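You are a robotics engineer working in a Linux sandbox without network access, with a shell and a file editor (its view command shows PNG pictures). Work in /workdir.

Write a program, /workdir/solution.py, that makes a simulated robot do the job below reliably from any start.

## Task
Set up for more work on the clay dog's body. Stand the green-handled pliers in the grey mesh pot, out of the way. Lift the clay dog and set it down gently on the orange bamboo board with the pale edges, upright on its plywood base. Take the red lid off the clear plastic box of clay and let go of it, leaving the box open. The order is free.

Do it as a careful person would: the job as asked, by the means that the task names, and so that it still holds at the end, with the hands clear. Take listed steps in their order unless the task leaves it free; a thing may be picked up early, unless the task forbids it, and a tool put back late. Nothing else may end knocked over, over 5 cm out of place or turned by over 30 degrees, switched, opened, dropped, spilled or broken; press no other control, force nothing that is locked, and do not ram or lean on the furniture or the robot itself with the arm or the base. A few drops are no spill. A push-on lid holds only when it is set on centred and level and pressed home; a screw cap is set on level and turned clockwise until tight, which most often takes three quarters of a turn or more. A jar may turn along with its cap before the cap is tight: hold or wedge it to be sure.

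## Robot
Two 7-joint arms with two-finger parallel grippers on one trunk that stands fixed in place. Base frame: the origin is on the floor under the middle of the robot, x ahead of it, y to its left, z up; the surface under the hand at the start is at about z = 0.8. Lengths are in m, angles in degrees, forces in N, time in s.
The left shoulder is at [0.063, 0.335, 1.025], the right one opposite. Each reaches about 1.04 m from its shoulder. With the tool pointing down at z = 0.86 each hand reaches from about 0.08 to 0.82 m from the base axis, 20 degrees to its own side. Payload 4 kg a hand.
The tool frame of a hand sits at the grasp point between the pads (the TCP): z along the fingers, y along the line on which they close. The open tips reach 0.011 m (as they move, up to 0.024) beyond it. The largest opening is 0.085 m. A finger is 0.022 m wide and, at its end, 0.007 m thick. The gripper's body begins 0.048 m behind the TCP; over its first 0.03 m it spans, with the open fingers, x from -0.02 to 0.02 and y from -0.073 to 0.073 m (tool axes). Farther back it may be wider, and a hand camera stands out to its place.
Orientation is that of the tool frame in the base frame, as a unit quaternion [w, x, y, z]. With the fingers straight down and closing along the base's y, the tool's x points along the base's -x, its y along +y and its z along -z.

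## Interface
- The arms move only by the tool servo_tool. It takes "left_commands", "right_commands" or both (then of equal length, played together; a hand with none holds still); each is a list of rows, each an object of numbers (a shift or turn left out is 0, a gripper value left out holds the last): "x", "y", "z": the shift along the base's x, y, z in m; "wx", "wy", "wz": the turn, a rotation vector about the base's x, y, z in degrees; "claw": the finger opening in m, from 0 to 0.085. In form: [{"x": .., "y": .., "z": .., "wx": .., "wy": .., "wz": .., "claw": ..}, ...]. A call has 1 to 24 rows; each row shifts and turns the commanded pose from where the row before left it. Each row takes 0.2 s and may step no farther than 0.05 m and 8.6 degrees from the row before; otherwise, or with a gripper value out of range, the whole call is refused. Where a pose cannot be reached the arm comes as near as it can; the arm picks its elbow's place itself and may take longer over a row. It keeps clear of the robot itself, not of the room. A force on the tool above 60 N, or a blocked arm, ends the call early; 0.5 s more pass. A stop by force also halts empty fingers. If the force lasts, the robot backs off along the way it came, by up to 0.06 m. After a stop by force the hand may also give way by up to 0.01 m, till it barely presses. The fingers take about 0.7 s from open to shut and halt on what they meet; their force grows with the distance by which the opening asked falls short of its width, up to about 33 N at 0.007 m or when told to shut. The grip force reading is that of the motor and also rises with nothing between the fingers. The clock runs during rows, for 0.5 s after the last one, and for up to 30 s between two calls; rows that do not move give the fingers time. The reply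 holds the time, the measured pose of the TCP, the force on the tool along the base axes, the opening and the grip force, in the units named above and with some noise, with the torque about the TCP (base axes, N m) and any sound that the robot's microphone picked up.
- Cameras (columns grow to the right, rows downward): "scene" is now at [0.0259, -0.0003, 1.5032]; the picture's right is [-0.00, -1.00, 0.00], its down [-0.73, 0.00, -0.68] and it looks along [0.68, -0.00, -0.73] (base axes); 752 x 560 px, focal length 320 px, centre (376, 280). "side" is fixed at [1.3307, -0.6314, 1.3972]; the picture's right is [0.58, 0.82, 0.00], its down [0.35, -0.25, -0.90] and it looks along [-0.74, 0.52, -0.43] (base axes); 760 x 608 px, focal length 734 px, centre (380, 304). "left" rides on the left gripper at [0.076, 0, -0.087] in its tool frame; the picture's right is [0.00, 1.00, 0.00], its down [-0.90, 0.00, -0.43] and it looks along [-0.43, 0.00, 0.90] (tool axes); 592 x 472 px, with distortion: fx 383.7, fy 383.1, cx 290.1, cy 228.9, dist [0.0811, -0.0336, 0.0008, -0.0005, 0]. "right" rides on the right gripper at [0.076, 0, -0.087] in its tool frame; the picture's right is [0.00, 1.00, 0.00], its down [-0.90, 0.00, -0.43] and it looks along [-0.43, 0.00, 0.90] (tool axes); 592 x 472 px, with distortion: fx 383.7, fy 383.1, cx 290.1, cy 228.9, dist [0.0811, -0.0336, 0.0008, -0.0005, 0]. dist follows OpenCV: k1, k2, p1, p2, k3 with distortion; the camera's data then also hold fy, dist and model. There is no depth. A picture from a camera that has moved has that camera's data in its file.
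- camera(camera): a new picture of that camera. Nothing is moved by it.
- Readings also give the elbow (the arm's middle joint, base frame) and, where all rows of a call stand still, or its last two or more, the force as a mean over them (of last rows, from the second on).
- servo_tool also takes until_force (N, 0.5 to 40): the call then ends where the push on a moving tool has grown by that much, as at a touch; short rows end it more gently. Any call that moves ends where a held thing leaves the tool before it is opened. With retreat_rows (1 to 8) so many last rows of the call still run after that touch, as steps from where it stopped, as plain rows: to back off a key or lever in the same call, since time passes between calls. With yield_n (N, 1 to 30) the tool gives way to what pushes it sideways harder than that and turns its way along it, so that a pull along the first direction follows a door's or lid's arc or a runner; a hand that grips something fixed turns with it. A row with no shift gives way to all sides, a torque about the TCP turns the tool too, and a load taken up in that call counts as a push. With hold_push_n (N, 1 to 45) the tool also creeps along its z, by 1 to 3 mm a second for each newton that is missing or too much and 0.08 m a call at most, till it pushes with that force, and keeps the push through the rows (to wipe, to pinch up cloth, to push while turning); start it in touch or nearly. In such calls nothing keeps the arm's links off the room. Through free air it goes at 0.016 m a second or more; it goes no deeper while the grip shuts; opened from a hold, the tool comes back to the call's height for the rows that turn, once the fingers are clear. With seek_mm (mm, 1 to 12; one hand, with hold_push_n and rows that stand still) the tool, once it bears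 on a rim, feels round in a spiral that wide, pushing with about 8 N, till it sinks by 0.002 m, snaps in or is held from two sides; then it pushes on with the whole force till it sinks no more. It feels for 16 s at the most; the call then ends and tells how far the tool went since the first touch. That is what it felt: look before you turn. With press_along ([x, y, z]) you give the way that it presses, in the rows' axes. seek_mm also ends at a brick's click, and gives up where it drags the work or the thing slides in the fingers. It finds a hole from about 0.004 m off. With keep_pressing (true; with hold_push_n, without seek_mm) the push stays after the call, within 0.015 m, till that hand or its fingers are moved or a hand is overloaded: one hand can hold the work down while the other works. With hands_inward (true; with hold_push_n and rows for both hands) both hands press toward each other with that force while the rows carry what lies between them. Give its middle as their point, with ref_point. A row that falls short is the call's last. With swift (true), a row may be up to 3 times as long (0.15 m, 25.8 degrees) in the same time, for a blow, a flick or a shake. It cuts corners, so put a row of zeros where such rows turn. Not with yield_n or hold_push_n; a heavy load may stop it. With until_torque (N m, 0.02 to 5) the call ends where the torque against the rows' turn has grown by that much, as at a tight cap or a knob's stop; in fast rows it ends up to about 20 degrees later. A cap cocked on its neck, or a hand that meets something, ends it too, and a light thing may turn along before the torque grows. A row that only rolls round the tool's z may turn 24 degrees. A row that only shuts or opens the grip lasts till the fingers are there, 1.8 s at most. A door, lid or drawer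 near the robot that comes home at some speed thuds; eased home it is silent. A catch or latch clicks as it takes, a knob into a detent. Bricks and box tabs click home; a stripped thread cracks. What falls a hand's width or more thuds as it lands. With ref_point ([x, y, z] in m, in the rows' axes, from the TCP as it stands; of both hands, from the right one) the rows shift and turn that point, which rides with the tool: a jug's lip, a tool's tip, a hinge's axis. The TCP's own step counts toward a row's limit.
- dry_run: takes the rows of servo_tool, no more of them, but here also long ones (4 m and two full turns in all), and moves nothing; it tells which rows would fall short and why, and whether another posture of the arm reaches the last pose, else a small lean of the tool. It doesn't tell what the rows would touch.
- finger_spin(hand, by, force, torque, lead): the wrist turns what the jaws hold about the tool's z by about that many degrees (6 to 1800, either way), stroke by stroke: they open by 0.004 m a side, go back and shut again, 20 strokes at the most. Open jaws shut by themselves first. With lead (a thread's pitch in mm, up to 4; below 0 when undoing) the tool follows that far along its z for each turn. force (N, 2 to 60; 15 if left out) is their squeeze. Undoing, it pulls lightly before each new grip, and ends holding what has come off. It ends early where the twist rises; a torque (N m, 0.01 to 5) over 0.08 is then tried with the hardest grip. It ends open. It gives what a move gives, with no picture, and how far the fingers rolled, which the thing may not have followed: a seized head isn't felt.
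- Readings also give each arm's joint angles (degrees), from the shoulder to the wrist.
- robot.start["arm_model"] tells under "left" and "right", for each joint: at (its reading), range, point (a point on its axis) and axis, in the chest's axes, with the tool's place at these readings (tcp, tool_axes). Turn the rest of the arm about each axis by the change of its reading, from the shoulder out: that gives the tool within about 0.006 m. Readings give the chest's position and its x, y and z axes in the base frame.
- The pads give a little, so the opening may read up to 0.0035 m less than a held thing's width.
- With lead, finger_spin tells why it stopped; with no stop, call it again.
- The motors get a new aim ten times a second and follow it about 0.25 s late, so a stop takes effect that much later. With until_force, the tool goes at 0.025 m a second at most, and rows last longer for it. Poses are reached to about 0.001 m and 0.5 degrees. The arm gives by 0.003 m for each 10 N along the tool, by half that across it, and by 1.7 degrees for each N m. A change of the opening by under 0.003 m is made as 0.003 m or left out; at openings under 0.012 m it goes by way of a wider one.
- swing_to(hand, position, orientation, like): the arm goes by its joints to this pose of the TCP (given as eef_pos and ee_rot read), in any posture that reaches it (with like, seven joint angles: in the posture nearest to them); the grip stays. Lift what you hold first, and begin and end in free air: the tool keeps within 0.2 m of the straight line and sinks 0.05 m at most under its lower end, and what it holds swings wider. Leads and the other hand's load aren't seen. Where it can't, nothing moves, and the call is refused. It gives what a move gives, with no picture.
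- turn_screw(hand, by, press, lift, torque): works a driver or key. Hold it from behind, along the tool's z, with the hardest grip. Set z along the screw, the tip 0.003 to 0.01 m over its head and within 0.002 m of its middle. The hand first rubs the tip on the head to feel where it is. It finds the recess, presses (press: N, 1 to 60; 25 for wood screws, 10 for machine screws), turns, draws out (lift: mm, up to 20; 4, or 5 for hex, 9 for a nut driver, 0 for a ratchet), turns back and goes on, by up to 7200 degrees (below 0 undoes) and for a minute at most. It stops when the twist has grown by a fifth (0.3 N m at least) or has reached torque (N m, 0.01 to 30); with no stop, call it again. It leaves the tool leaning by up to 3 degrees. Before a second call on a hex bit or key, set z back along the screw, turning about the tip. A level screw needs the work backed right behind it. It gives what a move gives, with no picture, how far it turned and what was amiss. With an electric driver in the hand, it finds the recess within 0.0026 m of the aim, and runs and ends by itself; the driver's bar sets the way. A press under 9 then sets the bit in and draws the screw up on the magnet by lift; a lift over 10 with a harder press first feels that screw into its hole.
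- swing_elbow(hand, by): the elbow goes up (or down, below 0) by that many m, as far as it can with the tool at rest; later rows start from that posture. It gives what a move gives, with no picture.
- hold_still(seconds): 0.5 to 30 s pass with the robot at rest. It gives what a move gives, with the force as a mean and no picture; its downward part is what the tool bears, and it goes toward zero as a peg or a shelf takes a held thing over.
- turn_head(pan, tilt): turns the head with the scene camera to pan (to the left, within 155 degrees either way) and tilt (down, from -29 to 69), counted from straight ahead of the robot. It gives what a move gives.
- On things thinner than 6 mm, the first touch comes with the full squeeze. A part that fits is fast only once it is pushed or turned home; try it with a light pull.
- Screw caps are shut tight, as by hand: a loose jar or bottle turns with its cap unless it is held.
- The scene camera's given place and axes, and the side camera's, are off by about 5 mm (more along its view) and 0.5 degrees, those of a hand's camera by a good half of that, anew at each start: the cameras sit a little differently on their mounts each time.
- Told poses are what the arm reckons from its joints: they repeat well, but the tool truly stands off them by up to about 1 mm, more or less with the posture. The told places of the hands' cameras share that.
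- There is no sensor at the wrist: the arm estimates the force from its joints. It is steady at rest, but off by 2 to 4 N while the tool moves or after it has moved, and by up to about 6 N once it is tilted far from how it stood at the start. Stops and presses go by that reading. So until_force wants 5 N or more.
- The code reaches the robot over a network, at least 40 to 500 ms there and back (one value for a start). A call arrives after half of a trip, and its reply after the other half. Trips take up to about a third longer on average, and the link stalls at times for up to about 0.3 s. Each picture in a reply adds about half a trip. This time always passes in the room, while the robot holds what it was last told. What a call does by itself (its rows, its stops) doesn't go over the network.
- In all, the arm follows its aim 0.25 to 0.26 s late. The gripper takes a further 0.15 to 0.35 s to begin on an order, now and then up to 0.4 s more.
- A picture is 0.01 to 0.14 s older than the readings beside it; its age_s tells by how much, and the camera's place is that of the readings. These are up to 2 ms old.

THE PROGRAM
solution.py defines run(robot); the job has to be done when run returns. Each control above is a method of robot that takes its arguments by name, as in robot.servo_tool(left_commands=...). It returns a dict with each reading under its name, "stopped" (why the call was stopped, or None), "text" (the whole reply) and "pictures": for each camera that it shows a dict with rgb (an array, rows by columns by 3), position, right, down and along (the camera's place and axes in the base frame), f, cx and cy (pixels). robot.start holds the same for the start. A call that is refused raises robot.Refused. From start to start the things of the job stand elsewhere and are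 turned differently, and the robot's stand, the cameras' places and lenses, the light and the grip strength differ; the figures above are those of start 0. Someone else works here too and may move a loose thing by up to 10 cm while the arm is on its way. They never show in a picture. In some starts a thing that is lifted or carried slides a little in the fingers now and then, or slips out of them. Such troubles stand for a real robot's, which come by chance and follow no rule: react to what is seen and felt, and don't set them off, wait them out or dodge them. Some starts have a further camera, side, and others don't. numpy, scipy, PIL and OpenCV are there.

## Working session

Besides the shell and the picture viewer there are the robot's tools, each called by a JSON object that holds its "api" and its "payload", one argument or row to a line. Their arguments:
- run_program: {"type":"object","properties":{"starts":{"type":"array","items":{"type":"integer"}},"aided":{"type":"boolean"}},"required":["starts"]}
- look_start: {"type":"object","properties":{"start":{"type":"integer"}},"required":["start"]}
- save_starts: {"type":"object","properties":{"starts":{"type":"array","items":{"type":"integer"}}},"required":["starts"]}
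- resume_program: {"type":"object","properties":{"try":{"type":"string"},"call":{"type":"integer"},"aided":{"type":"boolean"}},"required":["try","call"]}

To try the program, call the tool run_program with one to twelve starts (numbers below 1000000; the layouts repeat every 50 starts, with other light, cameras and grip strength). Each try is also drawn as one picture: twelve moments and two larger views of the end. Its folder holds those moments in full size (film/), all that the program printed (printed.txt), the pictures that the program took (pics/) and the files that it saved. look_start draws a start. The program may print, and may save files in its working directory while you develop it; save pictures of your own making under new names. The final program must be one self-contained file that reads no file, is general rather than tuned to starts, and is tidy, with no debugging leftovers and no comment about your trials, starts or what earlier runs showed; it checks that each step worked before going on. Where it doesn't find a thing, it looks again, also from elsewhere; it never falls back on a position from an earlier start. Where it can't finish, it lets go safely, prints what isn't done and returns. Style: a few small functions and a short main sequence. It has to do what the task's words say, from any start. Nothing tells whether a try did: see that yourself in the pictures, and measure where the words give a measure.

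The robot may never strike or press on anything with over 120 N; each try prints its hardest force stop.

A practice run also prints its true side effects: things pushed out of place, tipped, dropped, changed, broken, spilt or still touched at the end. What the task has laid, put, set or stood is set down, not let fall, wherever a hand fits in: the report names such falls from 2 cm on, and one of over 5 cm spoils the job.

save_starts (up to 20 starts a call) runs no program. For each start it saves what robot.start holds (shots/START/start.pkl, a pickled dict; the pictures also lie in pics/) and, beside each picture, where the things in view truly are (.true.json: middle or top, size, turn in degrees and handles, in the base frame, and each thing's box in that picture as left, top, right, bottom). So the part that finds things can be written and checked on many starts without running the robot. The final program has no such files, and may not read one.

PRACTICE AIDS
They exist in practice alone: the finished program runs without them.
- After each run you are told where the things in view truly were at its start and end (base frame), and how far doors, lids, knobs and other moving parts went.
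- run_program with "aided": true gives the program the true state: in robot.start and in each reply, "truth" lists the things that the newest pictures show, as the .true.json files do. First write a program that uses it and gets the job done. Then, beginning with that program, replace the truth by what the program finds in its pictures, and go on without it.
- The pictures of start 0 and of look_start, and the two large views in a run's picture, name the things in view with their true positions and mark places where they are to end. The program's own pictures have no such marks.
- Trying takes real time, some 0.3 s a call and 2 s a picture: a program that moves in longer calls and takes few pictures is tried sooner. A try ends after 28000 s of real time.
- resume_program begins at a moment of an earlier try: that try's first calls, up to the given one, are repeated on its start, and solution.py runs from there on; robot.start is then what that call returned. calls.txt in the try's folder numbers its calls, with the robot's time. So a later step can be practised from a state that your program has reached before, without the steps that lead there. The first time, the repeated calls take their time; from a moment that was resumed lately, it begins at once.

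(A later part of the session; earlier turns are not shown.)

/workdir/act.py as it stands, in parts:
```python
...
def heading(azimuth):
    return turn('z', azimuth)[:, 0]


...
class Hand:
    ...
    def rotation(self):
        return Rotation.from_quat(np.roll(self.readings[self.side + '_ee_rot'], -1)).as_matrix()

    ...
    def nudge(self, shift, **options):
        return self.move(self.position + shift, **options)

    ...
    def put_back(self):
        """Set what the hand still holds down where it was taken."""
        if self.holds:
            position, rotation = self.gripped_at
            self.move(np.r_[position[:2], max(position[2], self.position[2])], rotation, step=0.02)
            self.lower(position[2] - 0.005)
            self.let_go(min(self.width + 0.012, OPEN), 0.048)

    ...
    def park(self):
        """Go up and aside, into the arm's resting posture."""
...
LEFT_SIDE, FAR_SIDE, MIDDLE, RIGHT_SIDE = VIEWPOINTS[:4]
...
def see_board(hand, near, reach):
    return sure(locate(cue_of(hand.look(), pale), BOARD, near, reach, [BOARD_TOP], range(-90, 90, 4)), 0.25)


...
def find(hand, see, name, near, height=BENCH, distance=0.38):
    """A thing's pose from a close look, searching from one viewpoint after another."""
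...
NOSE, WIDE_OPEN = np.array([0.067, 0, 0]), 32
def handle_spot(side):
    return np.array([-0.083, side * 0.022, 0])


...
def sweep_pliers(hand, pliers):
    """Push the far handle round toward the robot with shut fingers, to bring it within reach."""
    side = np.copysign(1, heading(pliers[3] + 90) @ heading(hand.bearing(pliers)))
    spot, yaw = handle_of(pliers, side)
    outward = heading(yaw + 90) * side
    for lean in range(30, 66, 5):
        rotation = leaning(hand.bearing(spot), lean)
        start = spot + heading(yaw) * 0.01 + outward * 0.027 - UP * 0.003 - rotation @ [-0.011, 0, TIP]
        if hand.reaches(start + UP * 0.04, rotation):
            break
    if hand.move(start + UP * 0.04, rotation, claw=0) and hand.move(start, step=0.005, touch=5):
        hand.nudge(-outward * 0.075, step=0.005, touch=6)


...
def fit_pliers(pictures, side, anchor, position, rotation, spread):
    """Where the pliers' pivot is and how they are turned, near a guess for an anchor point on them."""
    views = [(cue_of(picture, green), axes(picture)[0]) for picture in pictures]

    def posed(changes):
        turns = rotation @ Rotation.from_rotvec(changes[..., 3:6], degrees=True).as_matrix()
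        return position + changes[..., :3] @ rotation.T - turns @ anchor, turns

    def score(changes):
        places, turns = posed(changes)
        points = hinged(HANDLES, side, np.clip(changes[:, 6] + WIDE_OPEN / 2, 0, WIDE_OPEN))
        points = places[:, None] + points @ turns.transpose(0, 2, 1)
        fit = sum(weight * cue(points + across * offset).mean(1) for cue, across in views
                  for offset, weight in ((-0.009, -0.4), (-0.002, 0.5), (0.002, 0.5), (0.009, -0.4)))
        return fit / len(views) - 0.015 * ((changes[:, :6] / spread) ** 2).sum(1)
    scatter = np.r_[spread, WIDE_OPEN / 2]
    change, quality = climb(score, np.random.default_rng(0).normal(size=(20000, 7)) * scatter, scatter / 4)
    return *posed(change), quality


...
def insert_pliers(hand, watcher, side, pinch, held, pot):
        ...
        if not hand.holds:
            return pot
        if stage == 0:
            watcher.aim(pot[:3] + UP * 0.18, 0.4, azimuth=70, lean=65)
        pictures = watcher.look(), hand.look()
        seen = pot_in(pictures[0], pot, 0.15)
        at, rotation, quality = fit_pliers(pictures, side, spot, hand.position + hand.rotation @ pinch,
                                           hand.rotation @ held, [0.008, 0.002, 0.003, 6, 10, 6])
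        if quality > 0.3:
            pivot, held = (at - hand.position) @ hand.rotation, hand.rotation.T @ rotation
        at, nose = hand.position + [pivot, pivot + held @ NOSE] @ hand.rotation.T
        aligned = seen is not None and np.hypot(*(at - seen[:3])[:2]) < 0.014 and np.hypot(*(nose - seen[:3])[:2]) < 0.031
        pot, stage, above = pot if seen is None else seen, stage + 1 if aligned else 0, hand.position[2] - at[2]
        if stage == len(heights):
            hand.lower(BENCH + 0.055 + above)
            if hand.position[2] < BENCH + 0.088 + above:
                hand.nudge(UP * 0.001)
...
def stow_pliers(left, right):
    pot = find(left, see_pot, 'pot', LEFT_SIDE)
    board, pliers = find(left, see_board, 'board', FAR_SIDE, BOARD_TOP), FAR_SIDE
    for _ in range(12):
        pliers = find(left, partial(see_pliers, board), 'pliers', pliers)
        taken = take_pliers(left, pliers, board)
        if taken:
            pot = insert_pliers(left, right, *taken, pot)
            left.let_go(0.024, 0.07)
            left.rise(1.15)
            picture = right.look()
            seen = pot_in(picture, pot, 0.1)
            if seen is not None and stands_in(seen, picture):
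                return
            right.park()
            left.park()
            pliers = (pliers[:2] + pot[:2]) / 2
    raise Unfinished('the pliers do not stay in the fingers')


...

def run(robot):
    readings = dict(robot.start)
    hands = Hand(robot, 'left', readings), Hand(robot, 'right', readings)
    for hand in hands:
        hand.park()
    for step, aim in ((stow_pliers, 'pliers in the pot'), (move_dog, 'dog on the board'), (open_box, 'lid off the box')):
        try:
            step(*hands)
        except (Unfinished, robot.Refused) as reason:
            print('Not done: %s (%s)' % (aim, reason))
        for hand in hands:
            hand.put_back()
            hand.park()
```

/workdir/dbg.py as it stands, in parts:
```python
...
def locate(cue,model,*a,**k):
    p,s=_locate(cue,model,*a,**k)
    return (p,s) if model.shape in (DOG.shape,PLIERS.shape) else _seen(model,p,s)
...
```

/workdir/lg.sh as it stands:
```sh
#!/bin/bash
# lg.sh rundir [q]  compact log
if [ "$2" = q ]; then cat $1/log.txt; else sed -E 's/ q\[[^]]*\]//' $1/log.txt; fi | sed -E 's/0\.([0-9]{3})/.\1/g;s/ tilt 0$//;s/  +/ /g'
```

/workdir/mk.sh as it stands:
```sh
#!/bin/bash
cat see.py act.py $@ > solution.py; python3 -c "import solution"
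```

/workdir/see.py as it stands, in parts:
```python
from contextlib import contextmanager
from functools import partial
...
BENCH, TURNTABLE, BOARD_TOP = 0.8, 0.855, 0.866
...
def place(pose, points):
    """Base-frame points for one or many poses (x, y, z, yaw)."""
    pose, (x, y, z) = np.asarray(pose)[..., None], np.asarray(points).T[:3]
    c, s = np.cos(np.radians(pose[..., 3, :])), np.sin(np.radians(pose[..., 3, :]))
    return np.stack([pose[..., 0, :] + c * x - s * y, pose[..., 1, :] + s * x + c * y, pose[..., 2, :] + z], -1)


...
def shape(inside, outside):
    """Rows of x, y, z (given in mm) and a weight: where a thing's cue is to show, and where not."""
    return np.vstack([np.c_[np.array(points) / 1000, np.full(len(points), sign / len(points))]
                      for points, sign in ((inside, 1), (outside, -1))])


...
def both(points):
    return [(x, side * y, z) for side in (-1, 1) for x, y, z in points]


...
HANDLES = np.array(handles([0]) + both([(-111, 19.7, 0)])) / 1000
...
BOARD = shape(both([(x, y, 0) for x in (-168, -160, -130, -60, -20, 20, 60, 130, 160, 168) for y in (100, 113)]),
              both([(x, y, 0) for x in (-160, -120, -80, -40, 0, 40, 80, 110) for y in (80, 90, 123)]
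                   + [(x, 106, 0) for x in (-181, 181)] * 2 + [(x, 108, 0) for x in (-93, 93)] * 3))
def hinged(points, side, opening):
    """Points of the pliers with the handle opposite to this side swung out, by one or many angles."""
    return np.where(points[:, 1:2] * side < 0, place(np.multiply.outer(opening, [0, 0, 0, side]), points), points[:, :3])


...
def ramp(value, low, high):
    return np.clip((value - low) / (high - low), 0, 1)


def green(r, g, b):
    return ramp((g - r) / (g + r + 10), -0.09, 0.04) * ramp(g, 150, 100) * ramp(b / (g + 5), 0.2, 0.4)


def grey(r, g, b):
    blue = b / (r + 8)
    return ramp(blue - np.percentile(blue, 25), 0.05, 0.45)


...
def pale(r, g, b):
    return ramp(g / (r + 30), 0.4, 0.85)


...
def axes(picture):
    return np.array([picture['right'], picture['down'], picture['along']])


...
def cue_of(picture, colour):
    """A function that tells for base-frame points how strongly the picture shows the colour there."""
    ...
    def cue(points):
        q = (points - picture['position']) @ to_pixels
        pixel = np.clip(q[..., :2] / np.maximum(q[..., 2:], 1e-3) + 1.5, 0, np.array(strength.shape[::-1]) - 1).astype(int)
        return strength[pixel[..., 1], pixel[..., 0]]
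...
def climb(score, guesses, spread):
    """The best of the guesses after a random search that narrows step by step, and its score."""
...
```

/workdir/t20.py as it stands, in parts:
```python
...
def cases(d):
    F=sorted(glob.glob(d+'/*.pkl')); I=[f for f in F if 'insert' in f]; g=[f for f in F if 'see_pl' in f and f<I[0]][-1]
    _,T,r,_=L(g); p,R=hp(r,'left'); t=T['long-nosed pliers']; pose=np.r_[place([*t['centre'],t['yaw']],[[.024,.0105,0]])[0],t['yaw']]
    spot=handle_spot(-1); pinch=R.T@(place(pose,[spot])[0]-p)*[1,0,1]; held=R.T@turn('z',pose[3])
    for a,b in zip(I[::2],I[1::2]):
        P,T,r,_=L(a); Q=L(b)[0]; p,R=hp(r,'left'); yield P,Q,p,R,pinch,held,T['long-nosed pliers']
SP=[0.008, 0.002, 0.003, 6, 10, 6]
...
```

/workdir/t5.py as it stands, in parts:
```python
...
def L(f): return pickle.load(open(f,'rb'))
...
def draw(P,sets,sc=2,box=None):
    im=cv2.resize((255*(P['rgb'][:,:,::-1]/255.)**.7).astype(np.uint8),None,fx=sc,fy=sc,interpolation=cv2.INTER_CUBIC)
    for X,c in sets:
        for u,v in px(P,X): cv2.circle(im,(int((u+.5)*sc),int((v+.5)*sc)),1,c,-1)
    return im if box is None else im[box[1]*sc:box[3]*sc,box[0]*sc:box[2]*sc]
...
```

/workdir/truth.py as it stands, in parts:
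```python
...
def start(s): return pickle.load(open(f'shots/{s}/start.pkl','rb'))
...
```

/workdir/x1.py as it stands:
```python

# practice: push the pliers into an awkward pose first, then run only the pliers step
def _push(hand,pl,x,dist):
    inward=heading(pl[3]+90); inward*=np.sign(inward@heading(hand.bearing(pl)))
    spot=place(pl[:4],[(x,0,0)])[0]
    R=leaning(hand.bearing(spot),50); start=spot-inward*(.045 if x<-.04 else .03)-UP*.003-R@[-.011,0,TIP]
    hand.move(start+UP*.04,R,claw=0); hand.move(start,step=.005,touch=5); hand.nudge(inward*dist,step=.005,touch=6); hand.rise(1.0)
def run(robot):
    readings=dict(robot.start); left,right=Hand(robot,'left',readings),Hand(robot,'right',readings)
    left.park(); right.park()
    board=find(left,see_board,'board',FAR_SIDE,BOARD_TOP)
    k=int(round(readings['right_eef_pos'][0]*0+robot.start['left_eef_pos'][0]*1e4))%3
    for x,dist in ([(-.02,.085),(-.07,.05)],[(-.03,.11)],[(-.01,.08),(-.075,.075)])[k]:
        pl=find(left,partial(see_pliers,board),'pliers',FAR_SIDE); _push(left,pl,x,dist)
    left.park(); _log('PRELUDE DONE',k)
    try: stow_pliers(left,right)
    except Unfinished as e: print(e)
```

View /workdir/view/a.png

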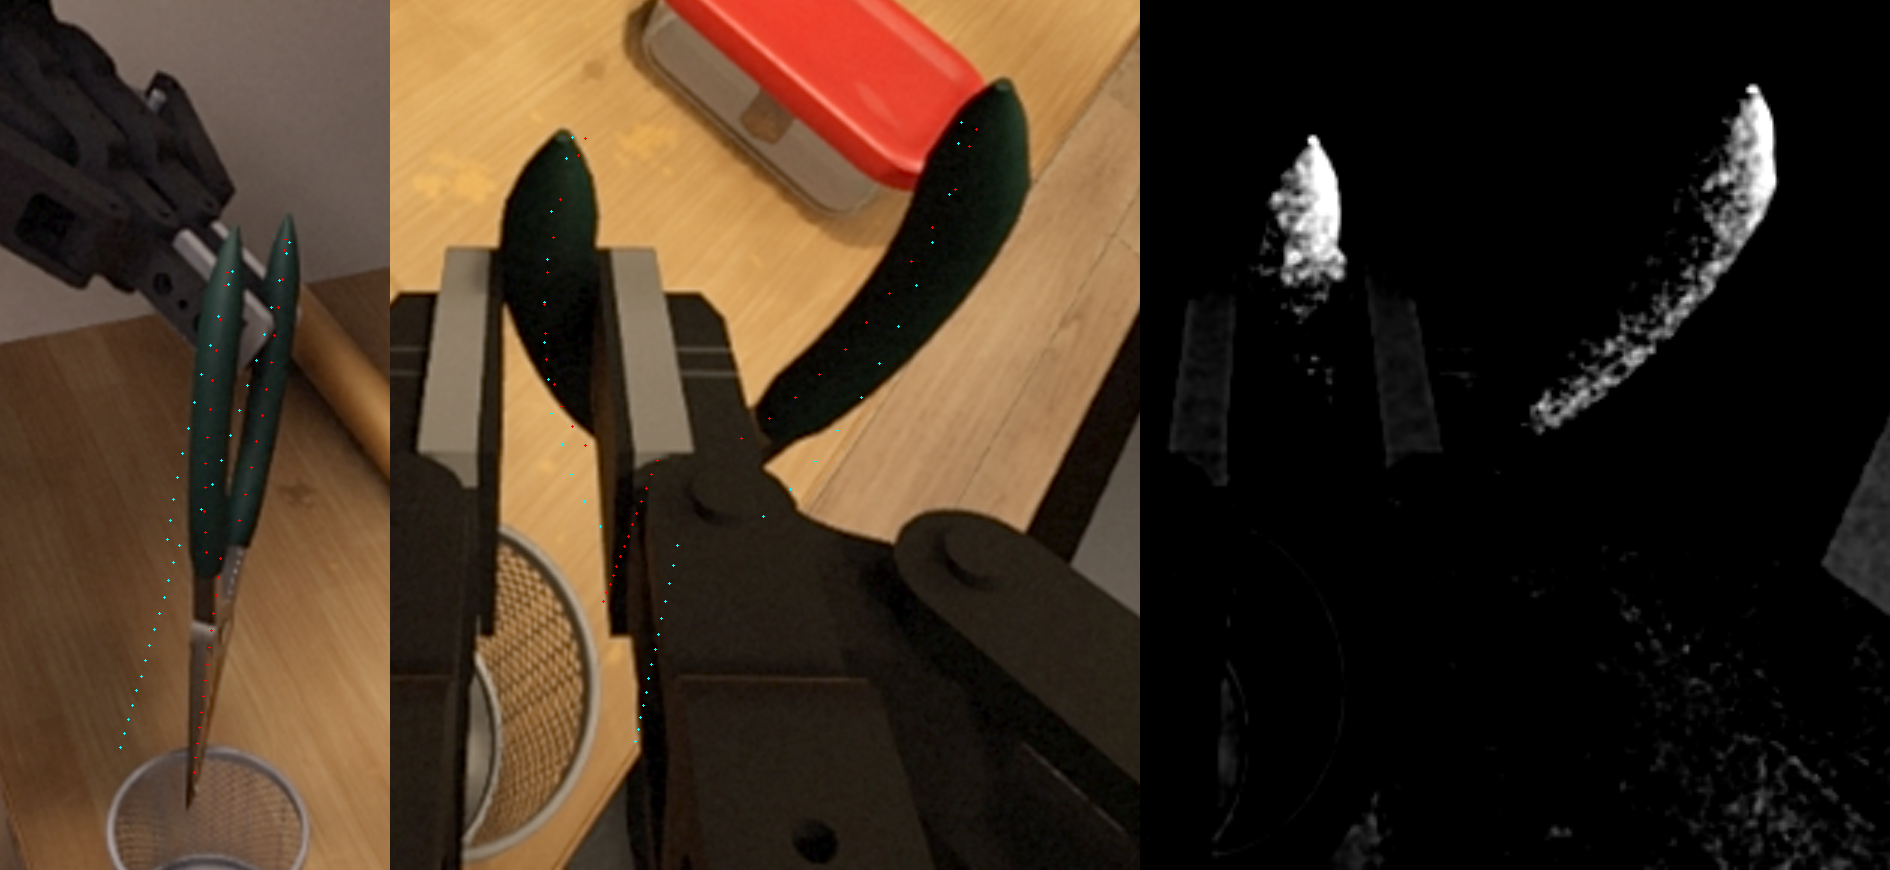

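```bash
cd /workdir && cat > t21.py <<'E'
from t20 import *
from multiprocessing import Pool
def dark(r,g,b): return ramp((g-r)/(g+r+10),-0.05,0.02)*ramp(g,120,70)
def dark2(r,g,b): return ramp(r,40,20)
def dark3(r,g,b): return np.maximum(green(r,g,b),ramp(r,14,8))
def dark4(r,g,b): return ramp((g-r)/(g+r+10),-0.07,0.0)*ramp(r,50,30)
def fit(views,anchor,position,rotation,spread,side=-1):
    def posed(changes):
        turns = rotation @ Rotation.from_rotvec(changes[..., 3:6], degrees=True).as_matrix()
        return position + changes[..., :3] @ rotation.T - turns @ anchor, turns
    def score(changes):
        places, turns = posed(changes)
        points = hinged(HANDLES, side, np.clip(changes[:, 6] + WIDE_OPEN / 2, 0, WIDE_OPEN))
        points = places[:, None] + points @ turns.transpose(0, 2, 1)
        f = sum(weight * cue(points + across * offset).mean(1) for cue, across in views for offset, weight in OFF)
        return f / len(views) - PEN * ((changes[:, :6] / spread) ** 2).sum(1)
    scatter = np.r_[spread, WIDE_OPEN / 2]
    change, quality = climb(score, np.random.default_rng(0).normal(size=(20000, 7)) * scatter, scatter / 4)
    return *posed(change), quality, change[6]+16
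O1=((-0.009, -0.4), (-0.002, 0.5), (0.002, 0.5), (0.009, -0.4)); O2=((-0.0075, -0.4), (-0.0035, 0.5), (0.0035, 0.5), (0.0075, -0.4))
def one(a):
    global OFF,PEN
    name,OFF,PEN=a; cu=globals()[name]; out=[]
    for d in sorted(glob.glob('runs/02[45]_*')):
        E=[]
        for P,Q,p,R,pinch,held,t in list(cases(d))[:4]:
            if E: held=h2
            at,A,q,o=fit([(cue_of(P,green),axes(P)[0]),(cue_of(Q,cu),axes(Q)[0])],handle_spot(-1),p+R@pinch,R@held,SP); h2=R.T@A
            E.append((np.linalg.norm((at+A@[-.024,-.0105,0]-t['centre'])[:2])*1000,q,o))
        out.append('%.0f/%.0f q%.2f'%(np.mean(E,0)[0],np.max(E,0)[0],np.min(E,0)[1]))
    return name,OFF is O2 or OFF==O2,PEN,' | '.join(out)
if __name__=='__main__':
    for r in Pool(2).map(one,[(n,o,pen) for n in ('green','dark','dark2','dark3','dark4') for o,pen in ((O1,.015),(O2,.015),(O2,.006))]): print(*r)
E
OMP_NUM_THREADS=1 python3 t21.py
```

```text
green False 0.015 2/3 q0.66 | 2/3 q0.47 | 2/3 q0.60 | 4/5 q0.40 | 3/4 q0.58 | 10/13 q0.50 | 1/2 q0.62 | 3/3 q0.63 | 3/3 q0.59
green True 0.015 5/6 q0.49 | 3/3 q0.31 | 3/4 q0.41 | 2/3 q0.32 | 4/5 q0.38 | 9/11 q0.40 | 13/15 q0.41 | 2/3 q0.48 | 6/10 q0.46
green True 0.006 5/7 q0.49 | 5/13 q0.33 | 2/5 q0.41 | 2/3 q0.32 | 5/9 q0.40 | 18/21 q0.39 | 14/14 q0.42 | 2/3 q0.48 | 9/12 q0.47
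dark False 0.015 2/3 q0.81 | 2/2 q0.69 | 1/2 q0.73 | 4/4 q0.69 | 1/2 q0.80 | 2/3 q0.77 | 3/3 q0.81 | 3/4 q0.80 | 2/2 q0.79
dark True 0.015 2/3 q0.61 | 3/3 q0.51 | 2/4 q0.54 | 1/1 q0.55 | 3/4 q0.57 | 5/8 q0.57 | 2/5 q0.56 | 1/2 q0.64 | 4/5 q0.57
dark True 0.006 3/6 q0.61 | 2/4 q0.54 | 3/4 q0.56 | 1/2 q0.56 | 3/4 q0.58 | 4/8 q0.59 | 3/7 q0.56 | 2/3 q0.64 | 4/5 q0.58
dark2 False 0.015 1/2 q0.80 | 1/2 q0.67 | 3/3 q0.67 | 3/3 q0.68 | 1/2 q0.79 | 3/4 q0.86 | 4/4 q0.80 | 3/3 q0.83 | 2/2 q0.83
dark2 True 0.015 2/2 q0.65 | 3/4 q0.51 | 3/4 q0.56 | 2/2 q0.56 | 3/5 q0.59 | 2/4 q0.69 | 4/5 q0.60 | 1/2 q0.69 | 3/3 q0.63
dark2 True 0.006 2/5 q0.66 | 3/5 q0.56 | 3/4 q0.56 | 2/3 q0.57 | 3/5 q0.61 | 3/4 q0.71 | 3/3 q0.61 | 1/1 q0.69 | 2/3 q0.65
dark3 False 0.015 2/2 q0.82 | 3/3 q0.69 | 1/3 q0.69 | 4/4 q0.70 | 3/3 q0.77 | 3/4 q0.84 | 3/4 q0.79 | 3/4 q0.83 | 2/3 q0.83
dark3 True 0.015 4/5 q0.68 | 2/3 q0.54 | 2/4 q0.56 | 2/3 q0.58 | 2/3 q0.58 | 3/7 q0.69 | 4/5 q0.57 | 1/1 q0.67 | 2/3 q0.63
dark3 True 0.006 4/5 q0.68 | 2/5 q0.58 | 2/3 q0.56 | 2/4 q0.59 | 2/3 q0.60 | 2/3 q0.70 | 4/5 q0.58 | 1/2 q0.67 | 2/3 q0.65
dark4 False 0.015 2/2 q0.83 | 2/2 q0.70 | 2/3 q0.72 | 3/4 q0.72 | 1/2 q0.83 | 2/3 q0.80 | 3/4 q0.81 | 3/4 q0.82 | 2/2 q0.81
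dark4 True 0.015 3/4 q0.64 | 2/2 q0.54 | 3/4 q0.57 | 1/2 q0.59 | 3/4 q0.59 | 3/8 q0.61 | 3/6 q0.59 | 1/2 q0.66 | 2/4 q0.61
dark4 True 0.006 2/2 q0.63 | 3/4 q0.56 | 3/4 q0.56 | 1/3 q0.59 | 3/4 q0.61 | 3/8 q0.62 | 3/6 q0.59 | 2/2 q0.63 | 3/5 q0.62
```

```bash
cd /workdir && python3 - <<'E'
s=open('see.py').read()
def rep(a,b):
    global s
    assert s.count(a)==1,(s.count(a),a)
    s=s.replace(a,b)
rep('''def grey(r, g, b):''','''def shaded_green(r, g, b):
    return ramp((g - r) / (g + r + 10), -0.05, 0.02) * ramp(g, 120, 70)


def grey(r, g, b):''')
rep("from contextlib import contextmanager","from contextlib import contextmanager, suppress")
open('see.py','w').write(s)
s=open('act.py').read()
rep('''    views = [(cue_of(picture, green), axes(picture)[0]) for picture in pictures]
''','''    views = [(cue_of(picture, colour), axes(picture)[0]) for picture, colour in zip(pictures, (green, shaded_green))]
''')
rep('''    """Where the pliers' pivot is and how they are turned, near a guess for an anchor point on them."""
''','''    """Where the pliers' pivot is and how they are turned, near a guess for an anchor point on them.

    A second picture is one of the holding hand, which sees their shaded side."""
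''')
rep("if quality > 0.3:","if quality > 0.4:")
rep('''        hand.nudge(-outward * 0.075, step=0.005, touch=6)
''','''        hand.nudge(-outward * 0.075, step=0.03)
''')
rep('''    """Push the far handle round toward the robot with shut fingers, to bring it within reach."""
''','''    """Push the far handle round into reach with shut fingers, briskly, so that the turntable stays behind."""
''')
rep('''    pot = find(left, see_pot, 'pot', LEFT_SIDE)
    board, pliers = find(left, see_board, 'board', FAR_SIDE, BOARD_TOP), FAR_SIDE
    for _ in range(12):
''','''    pot, board, pliers = find(left, see_pot, 'pot', LEFT_SIDE), FAR_SIDE, FAR_SIDE
    for _ in range(12):
        board = find(left, see_board, 'board', board, BOARD_TOP)
''')
a=s.index("def run(robot):")
s=s[:a]+'''def clear(hands):
    for hand in hands:
        hand.put_back()
        hand.park()


def run(robot):
    readings = dict(robot.start)
    hands = Hand(robot, 'left', readings), Hand(robot, 'right', readings)
    to_do = {stow_pliers: 'pliers in the pot', move_dog: 'dog on the board', open_box: 'lid off the box'}
    try:
        for step in list(to_do):
            clear(hands)
            step(*hands)
            del to_do[step]
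    except (Unfinished, robot.Refused) as reason:
        print('Not done: %s (%s)' % (', '.join(to_do.values()), reason))
    with suppress(Unfinished, robot.Refused):
        clear(hands)
'''
open('act.py','w').write(s)
x=open('x1.py').read()
x=x.replace("hand.nudge(inward*dist,step=.005,touch=6)","hand.nudge(inward*dist,step=.03)")
x=x.replace("k=int(round(readings['right_eef_pos'][0]*0+robot.start['left_eef_pos'][0]*1e4))%3","k=2 if board[1]<.08 else 0")
open('x1.py','w').write(x)
E
./mk.sh dbg.py x1.py
```

```text
(no output)
```

{"api": "run_program", "payload": {
  "starts": [13,2,4],
  "aided": true
}}

```text
start 13: the program ran to its end; ended at 232 s after 131 calls; force stops 0; side effects: none; picture: runs/026_start13/film.png
truly, at the start (base frame, m): long-nosed pliers middle [0.843, 0.108, 0.871], turned -121.0 degrees; tool pot middle [0.428, 0.345, 0.849], turned -103.0 degrees; clay dog model middle [0.599, -0.475, 0.923], turned -3.0 degrees; bamboo board middle [0.938, 0.052, 0.86], turned -69.0 degrees; scrap box middle [0.52, 0.02, 0.83], turned 0.0 degrees; lid middle [0.52, 0.02, 0.859], turned 0.0 degrees; thick clay roll middle [0.518, 0.022, 0.82]; clay strip middle [0.64, -0.429, 0.823]
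truly, at the end (base frame, m): long-nosed pliers middle [0.432, 0.36, 0.883], turned -107.0 degrees; tool pot middle [0.427, 0.345, 0.849], turned -102.0 degrees; clay dog model middle [0.599, -0.475, 0.923], turned -3.0 degrees; bamboo board middle [0.963, 0.065, 0.86], turned -78.0 degrees; scrap box middle [0.52, 0.02, 0.83], turned 0.0 degrees; pliers arm middle [0.413, 0.373, 0.907], turned to -0.0 degrees (shut 0.0, open 32.0); lid middle [0.52, 0.02, 0.859], turned 0.0 degrees; thick clay roll middle [0.518, 0.022, 0.82]; clay pellet middle [0.699, 0.427, 0.812]; clay pellet middle [0.707, 0.494, 0.811]; clay pellet middle [0.696, 0.532, 0.81]
truly, parts that move: pliers arm turns from 0 (shut) to 32 (open) degrees: 0 at the start, 0 to 3.3 on the way, -0 at the end; plywood turntable turns from 0 (shut) to 360 (open) degrees: 0 at the start, -14.3 to 0 on the way, -8.9 at the end; left bench drawer slides from 0 (shut) to 360 (open) mm: 0 at the start, 0 to 0 on the way, 0 at the end

start 2: the program ran to its end; ended at 186 s after 116 calls; force stops 0; side effects: none; picture: runs/026_start2/film.png
truly, at the start (base frame, m): long-nosed pliers middle [0.843, 0.208, 0.871], turned -121.0 degrees; tool pot middle [0.451, 0.424, 0.849], turned 95.0 degrees; clay dog model middle [0.605, -0.317, 0.923], turned -172.0 degrees; bamboo board middle [0.938, 0.152, 0.86], turned -69.0 degrees; scrap box middle [0.52, 0.12, 0.83], turned 0.0 degrees; lid middle [0.52, 0.12, 0.859], turned 0.0 degrees; thick clay roll middle [0.518, 0.122, 0.82]; clay strip middle [0.574, -0.369, 0.823]; steel spatula middle [0.795, -0.088, 0.858], turned -95.0 degrees
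truly, at the end (base frame, m): long-nosed pliers middle [0.454, 0.438, 0.884], turned -130.0 degrees; tool pot middle [0.45, 0.423, 0.849], turned 95.0 degrees; clay dog model middle [0.605, -0.317, 0.923], turned -172.0 degrees; bamboo board middle [0.959, 0.163, 0.86], turned -76.0 degrees; scrap box middle [0.52, 0.12, 0.83], turned 0.0 degrees; pliers arm middle [0.445, 0.432, 0.917], turned to -0.0 degrees (shut 0.0, open 32.0); lid middle [0.52, 0.12, 0.859], turned 0.0 degrees; thick clay roll middle [0.518, 0.122, 0.82]; clay pellet middle [0.699, 0.527, 0.812]; clay pellet middle [0.707, 0.594, 0.811]; clay pellet middle [0.696, 0.632, 0.81]; clay coil middle [0.742, 0.508, 0.81]
truly, parts that move: pliers arm turns from 0 (shut) to 32 (open) degrees: 0 at the start, 0 to 0.5 on the way, -0 at the end; plywood turntable turns from 0 (shut) to 360 (open) degrees: 0 at the start, -8.4 to 0 on the way, -7.4 at the end; left bench drawer slides from 0 (shut) to 360 (open) mm: 0 at the start, 0 to 0 on the way, 0 at the end

start 4: the program ran to its end; ended at 239 s after 116 calls; force stops 0; side effects: none; picture: runs/026_start4/film.png
truly, at the start (base frame, m): long-nosed pliers middle [0.793, 0.108, 0.871], turned -121.0 degrees; tool pot middle [0.538, 0.247, 0.849], turned 146.0 degrees; clay dog model middle [0.581, -0.295, 0.923], turned 180.0 degrees; bamboo board middle [0.888, 0.052, 0.86], turned -69.0 degrees; scrap box middle [0.47, 0.02, 0.83], turned 0.0 degrees; lid middle [0.47, 0.02, 0.859], turned 0.0 degrees; thick clay roll middle [0.468, 0.022, 0.82]; clay strip middle [0.542, -0.342, 0.823]; steel spatula middle [0.745, -0.188, 0.858], turned -95.0 degrees; purple clay shaper middle [0.79, -0.186, 0.858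], turned -107.0 degrees
truly, at the end (base frame, m): long-nosed pliers middle [0.55, 0.255, 0.884], turned -171.0 degrees; tool pot middle [0.538, 0.247, 0.849], turned 146.0 degrees; clay dog model middle [0.581, -0.295, 0.923], turned 180.0 degrees; bamboo board middle [0.927, 0.07, 0.86], turned -82.0 degrees; scrap box middle [0.47, 0.02, 0.83], turned 0.0 degrees; pliers arm middle [0.54, 0.252, 0.917], turned to -0.0 degrees (shut 0.0, open 32.0); lid middle [0.47, 0.02, 0.859], turned 0.0 degrees; clay pellet middle [0.649, 0.427, 0.812]; thick clay roll middle [0.468, 0.022, 0.82]; clay coil middle [0.692, 0.408, 0.81]; clay pellet middle [0.737, 0.382, 0.812]; clay pellet middle [0.657, 0.494, 0.811]; aluminium tray middle [0.695, 0.455, 0.806], turned -86.0 degrees; clay pellet middle [0.646, 0.532, 0.81]; clay coil middle [0.697, 0.507, 0.809]
truly, parts that move: pliers arm turns from 0 (shut) to 32 (open) degrees: 0 at the start, 0 to 2.8 on the way, -0 at the end; plywood turntable turns from 0 (shut) to 360 (open) degrees: 0 at the start, -14.7 to 0 on the way, -13.6 at the end; left bench drawer slides from 0 (shut) to 360 (open) mm: 0 at the start, 0 to 0 on the way, 0 at the end
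```

```bash
cd /workdir && for s in 13 2 4; do echo == $s; ./lg.sh runs/026_start$s | grep -E 'fit_pl|sweep|_push|PRELUDE|plan_|MOVED|ERR|GRIP|SEE.*board' | sed -E 's/ w\.[0-9]+//;s/long-nosed //' | cut -c1-100  | grep -v -E '^(_push|sweep).*\.93[0-9]\]|\.999\]|1\.000\]'; done
```

```text
== 13
 SEE #8 board [.938 .051 .866] 21 score 0.47 err [-0.2 -0.9 0.0] 0.1
 SEE #11 board [.938 .052 .866] 21 score 0.50 err [-0.2 -0.0 0.0] -0.1
_push #19 t42 L [.807 .110 .892] F[-1 0 1] 
_push #20 t44 L [.875 .068 .892] F[-0 2 -2] 
 MOVED #25 pliers [.843, .108, .871] -121.0 -> [.882, .094, .871] -68.0
_push #30 t61 L [.824 .134 .892] F[-0 1 0] 
_push #31 t62 L [.895 .157 .892] F[-0 2 1] 
PRELUDE DONE 2
 MOVED #37 pliers [.882, .094, .871] -68.0 -> [.946, .121, .871] -107.0
 MOVED #37 bamboo board [.939, .053, 0.86] -69.0 -> [.979, .071, 0.86] -83.0
 SEE #44 board [.979 .071 .866] 7 score 0.46 err [-0.1 0.2 0.0] -0.2
 SEE #47 board [.979 .070 .866] 8 score 0.49 err [0.1 -0.7 0.0] 0.5
 plan_pliers None
sweep_pliers #55 t99 L [1.003 .151 .889] F[0 1 0] 
sweep_pliers #56 t100 L [.931 .173 .890] F[0 1 0] 
 MOVED #60 pliers [.946, .121, .871] -107.0 -> [.919, .117, .871] -69.0
 SEE #60 board [1.002 .075 .866] 10 score 0.41 err [29.3 5.8 0.0] 0.6
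 SEE #63 board [1.000 .074 .866] 9 score 0.40 err [27.3 4.9 0.0] 0.2
 plan_pliers None
sweep_pliers #71 t122 L [.949 .184 .893] F[0 2 0] 
sweep_pliers #72 t123 L [.879 .157 .892] F[-0 0 -1] 
 MOVED #76 pliers [.919, .117, .871] -69.0 -> [.878, .091, .871] -49.0
 SEE #76 board [.963 .065 .866] 12 score 0.43 err [0.3 -0.3 0.0] 0.4
 SEE #79 board [.993 .071 .866] 12 score 0.40 err [30.3 6.4 0.0] -0.1
 plan_pliers (-1, -24, 0)
take_pliers GRIP True #97 t173 L [.825 .129 .891] F[-1 2 0] 
 fit_pliers d[2.1 0.1 0.0] rot[2 2 0] err[-0 -1 1] tilt 90/92 q0.89
 fit_pliers d[2.0 0.5 0.5] rot[1 -0 -1] err[0 1 0] tilt 88/90 q0.87
 fit_pliers d[1.5 0.3 0.5] rot[1 -1 0] err[1 2 0] tilt 87/89 q0.84
 fit_pliers d[2.6 -0.2 0.8] rot[-1 -0 -1] err[1 2 -1] tilt 88/90 q0.80
 fit_pliers d[-1.4 -11.7 -8.6] rot[-98 14 -8] q0.89
== 2
 SEE #8 board [.935 .152 .866] 21 score 0.44 err [-2.9 -0.1 0.0] 0.1
 SEE #11 board [.936 .151 .866] 22 score 0.52 err [-1.5 -0.5 0.0] 0.6
_push #19 t34 L [.811 .215 .893] F[-2 -0 1] 
_push #20 t36 L [.884 .173 .894] F[-3 0 -1] 
_push #21 t38 L [.884 .172 .998] F[-2 1 0] 
 MOVED #25 pliers [.843, .208, .871] -121.0 -> [.896, .195, .871] -78.0
_push #30 t51 L [.840 .233 .891] F[-1 -1 -0] 
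_push #31 t52 L [.889 .242 .892] F[-1 0 0] 
PRELUDE DONE 0
 MOVED #38 pliers [.896, .195, .871] -78.0 -> [.931, .209, .871] -96.0
 MOVED #38 bamboo board [.943, .155, 0.86] -71.0 -> [.962, .164, 0.86] -77.0
 SEE #45 board [.960 .165 .866] 13 score 0.41 err [-2.1 1.3 0.0] -0.1
 SEE #48 board [.961 .165 .866] 13 score 0.43 err [-1.2 0.7 0.0] -0.1
 plan_pliers None
sweep_pliers #56 t91 L [.985 .251 .897] F[-1 -0 -1] 
sweep_pliers #57 t93 L [.910 .259 .896] F[-2 -1 -1] 
 MOVED #61 pliers [.931, .209, .871] -96.0 -> [.907, .199, .871] -61.0
 SEE #61 board [.957 .164 .866] 14 score 0.47 err [-1.7 0.8 0.0] -0.2
 SEE #64 board [.958 .163 .866] 14 score 0.45 err [-0.7 0.1 0.0] -0.0
 plan_pliers (-1, -32, -6)
take_pliers GRIP True #82 t134 L [.861 .247 .893] F[-1 -0 1] 
 fit_pliers d[-0.0 -0.6 -1.8] rot[9 9 -2] err[4 2 -1] tilt 100/100 q0.80
 fit_pliers d[1.2 -1.5 -1.9] rot[-1 1 -1] err[5 2 -2] tilt 89/90 q0.76
 fit_pliers d[2.8 -0.4 -2.1] rot[-0 -1 1] err[2 1 -3] tilt 89/90 q0.71
 fit_pliers d[3.3 0.3 -2.4] rot[1 1 1] err[1 -1 -2] tilt 90/91 q0.68
 fit_pliers d[1.2 25.3 -3.5] rot[19 1 8] q0.67
== 4
 SEE #9 board [.886 .054 .866] 21 score 0.46 err [-2.2 1.6 0.0] 0.1
 SEE #12 board [.887 .053 .866] 21 score 0.44 err [-1.1 0.6 0.0] 0.3
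_push #20 t49 L [.757 .109 .892] F[-1 1 0] 
_push #21 t51 L [.826 .069 .893] F[-0 -1 -1] 
 MOVED #26 pliers [.793, .108, .871] -121.0 -> [.833, .094, .871] -70.0
_push #31 t74 L [.771 .132 .893] F[0 1 -1] 
_push #32 t75 L [.842 .159 .893] F[-0 0 -1] 
PRELUDE DONE 2
 MOVED #38 pliers [.833, .094, .871] -70.0 -> [.898, .125, .871] -107.0
 MOVED #38 bamboo board [.888, .052, 0.86] -69.0 -> [0.93, .072, 0.86] -83.0
 SEE #45 board [.929 .073 .866] 6 score 0.42 err [-1.3 1.2 0.0] -0.9
 SEE #48 board [.929 .072 .866] 6 score 0.40 err [-1.0 -0.1 0.0] -0.7
 plan_pliers None
sweep_pliers #56 t118 L [.958 .156 .890] F[1 0 -1] 
sweep_pliers #57 t120 L [.887 .177 .890] F[0 0 0] 
 MOVED #61 pliers [.898, .125, .871] -107.0 -> [.875, .118, .871] -63.0
 SEE #61 board [.926 .073 .866] 7 score 0.41 err [-0.7 1.5 0.0] -0.8
 SEE #64 board [.927 .072 .866] 7 score 0.39 err [-0.2 1.1 0.0] -1.0
 plan_pliers (-1, -32, 0)
take_pliers GRIP True #82 t175 L [.834 .165 .891] F[1 1 -1] 
 fit_pliers d[1.3 -0.2 1.4] rot[-1 2 -2] err[-3 -0 -3] tilt 90/91 q0.80
 fit_pliers d[1.3 -0.1 2.3] rot[1 -0 -2] err[-1 2 -4] tilt 89/90 q0.84
 fit_pliers d[0.1 0.1 1.4] rot[4 1 2] err[-3 -1 -1] tilt 89/92 q0.80
 fit_pliers d[2.0 0.0 1.7] rot[-3 -1 1] err[-4 -0 -4] tilt 87/88 q0.80
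 fit_pliers d[-1.1 5.4 -27.1] rot[78 17 -14] q0.94
```

```bash
cd /workdir && python3 - <<'E'
from t5 import *
ims=[]
for f in ('runs/026_start13/079_see_board.pkl','runs/026_start13/047_see_board.pkl'):
    P,T,r,_=L(f); t=T['bamboo board']; tp=np.r_[t['centre'][:2],.866,t['yaw']+90]; cue=cue_of(P,pale)
    p,s=locate(cue,BOARD,tp,.12,[.866],range(-90,90,4))
    print(p,s,[round(float(cue(place(tp+np.r_[heading(tp[3])*d,0],BOARD))@BOARD[:,3]),2) for d in np.arange(-.04,.045,.005)])
    a=draw(P,[(place(tp,BOARD[BOARD[:,3]>0]),(255,0,0)),(place(tp,BOARD[BOARD[:,3]<0]),(0,0,255))],2,(60,0,540,400))
    c=cv2.cvtColor(cv2.resize((pale(*cv2.GaussianBlur(P['rgb'].astype(np.float32),(0,0),.8).transpose(2,0,1))*255).astype(np.uint8)[:400,60:540],None,fx=2,fy=2),8)
    ims.append(np.hstack([a,c]))
cv2.imwrite('view/a.png',cv2.resize(np.vstack(ims),None,fx=.8,fy=.8,interpolation=cv2.INTER_AREA))
E
```

```text
[ 0.99323869  0.07130403  0.866      11.88196257] 0.4026014937772689 [0.23, 0.21, 0.23, 0.22, 0.26, 0.26, 0.31, 0.33, 0.47, 0.31, 0.31, 0.32, 0.37, 0.36, 0.39, 0.37, 0.34]
[0.97912067 0.07011518 0.866      7.50337106] 0.49181327679252707 [0.24, 0.24, 0.24, 0.25, 0.25, 0.27, 0.3, 0.33, 0.46, 0.3, 0.29, 0.28, 0.26, 0.29, 0.31, 0.3, 0.3]
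```

View /workdir/view/a.png

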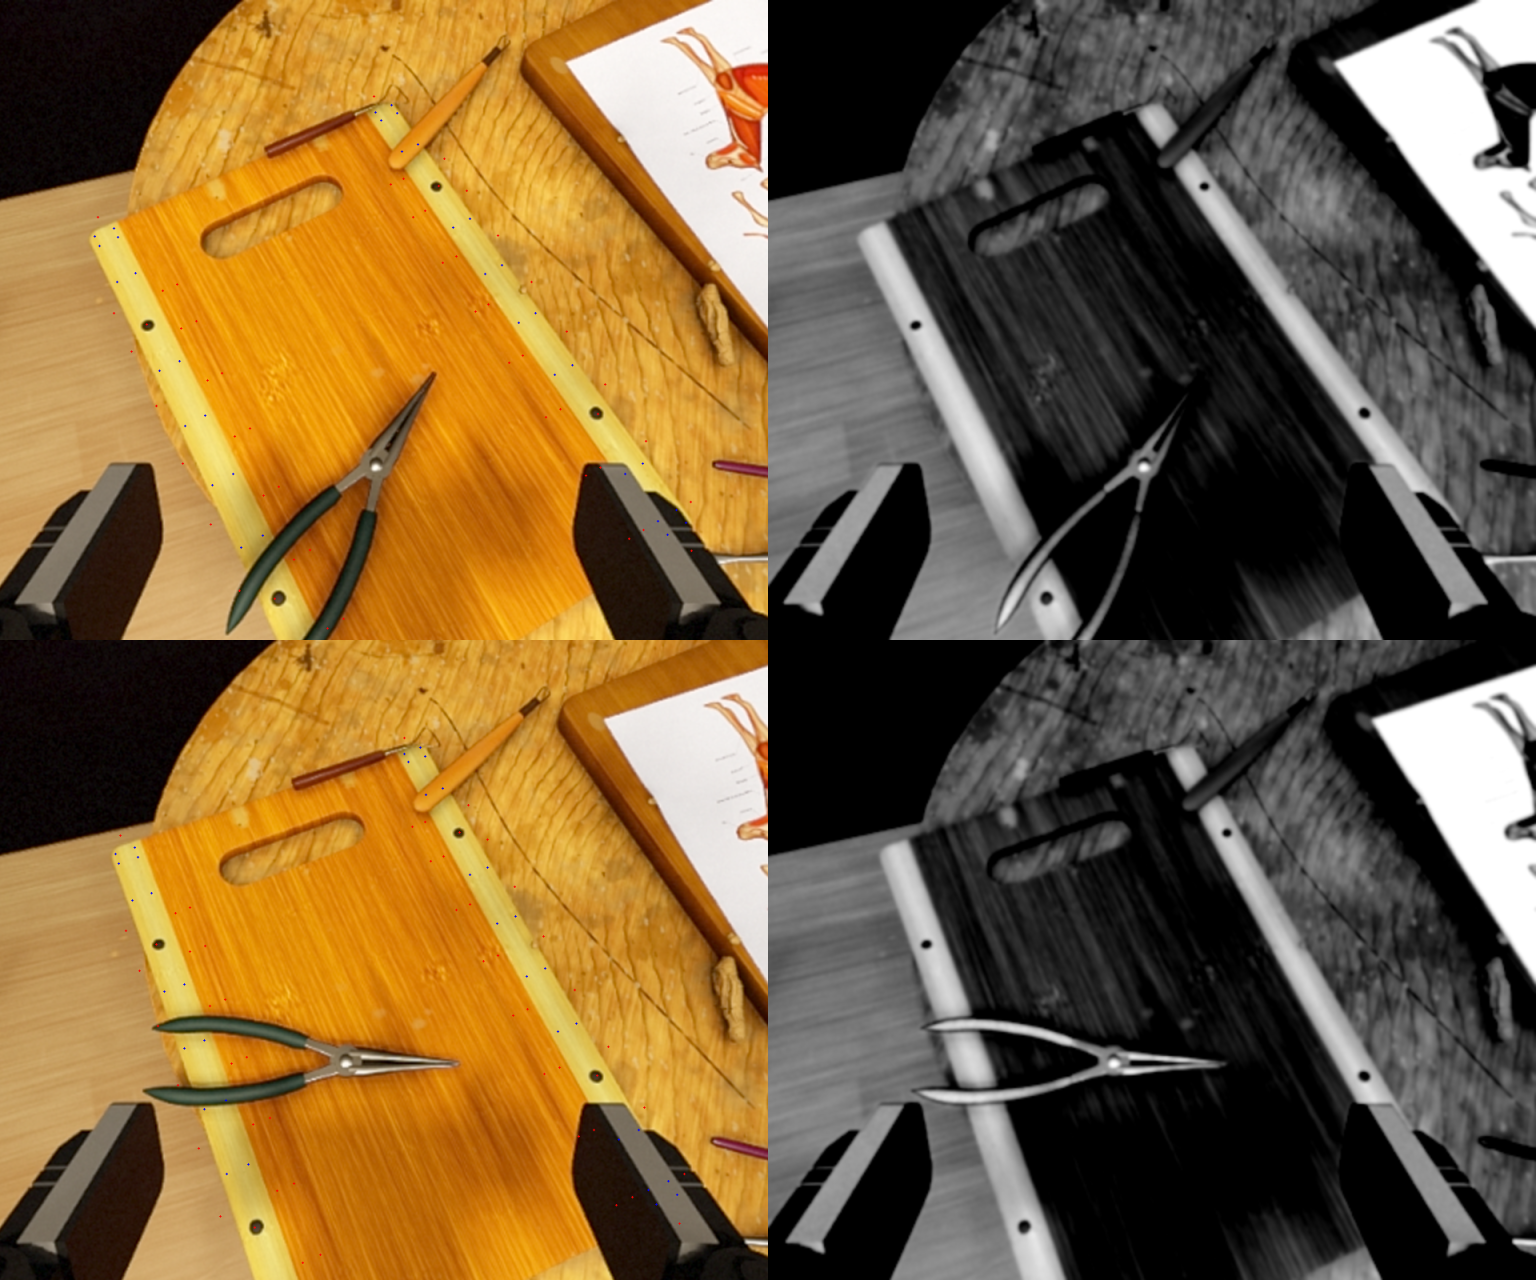

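```bash
cd /workdir && cat > t22.py <<'E'
from t5 import *
import glob,time
from multiprocessing import Pool
B2=shape(both([(x, y, 0) for x in (-168, -160, -130, -60, -20, 20, 60, 130, 150, 160, 168) for y in (100, 113)]),
              both([(x, y, 0) for x in (-160, -120, -80, -40, 0, 40, 80, 110) for y in (80, 90, 123)]
                   + [(x, y, 0) for x in (-181, 181, 190, 200) for y in (100,112)] + [(x, 108, 0) for x in (-93, 93)] * 3))
def one(f):
    P,T,r,_=L(f); t=T.get('bamboo board')
    if t is None: return None
    tp=np.r_[t['centre'][:2],.866,t['yaw']+90]; cue=cue_of(P,pale); o=[]
    for M,st in ((BOARD,4),(BOARD,2),(B2,2)):
        p,s=locate(cue,M,tp+[.02,.01,0,0],.12,[.866],range(-90,90,st)); o+=[np.linalg.norm((p-tp)[:2])*1000,s]
    return o
if __name__=='__main__':
    F=sorted(glob.glob('runs/02[3-6]*/*see_board.pkl')); R=Pool(2).map(one,F); A=np.array([r for r in R if r])
    print(len(A),'n>8',(A[:,::2]>8).sum(0),'max',A[:,::2].max(0).round(),'min score',A[:,1::2].min(0).round(2))
    for f,r in zip(F,R):
        if r and max(r[::2])>8: print(f,np.round(r,2))
E
time OMP_NUM_THREADS=1 python3 t22.py
```

```text
121 n>8 [3 0 0] max [31.  4.  4.] min score [0.37 0.37 0.37]
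runs/026_start13/060_see_board.pkl [30.06  0.41  0.97  0.45  0.79  0.44]
runs/026_start13/063_see_board.pkl [27.77  0.4   1.81  0.41  1.62  0.41]
runs/026_start13/079_see_board.pkl [30.89  0.4   0.77  0.49  0.6   0.46]
real	0m42.837s
user	1m13.189s
sys	0m8.005s
```

```bash
cd /workdir && sed -i 's/\[BOARD_TOP\], range(-90, 90, 4))/[BOARD_TOP], range(-90, 90, 2))/' act.py && ./mk.sh dbg.py && cp act.py act_v6.py && cp see.py see_v6.py
```

```text
(no output)
```

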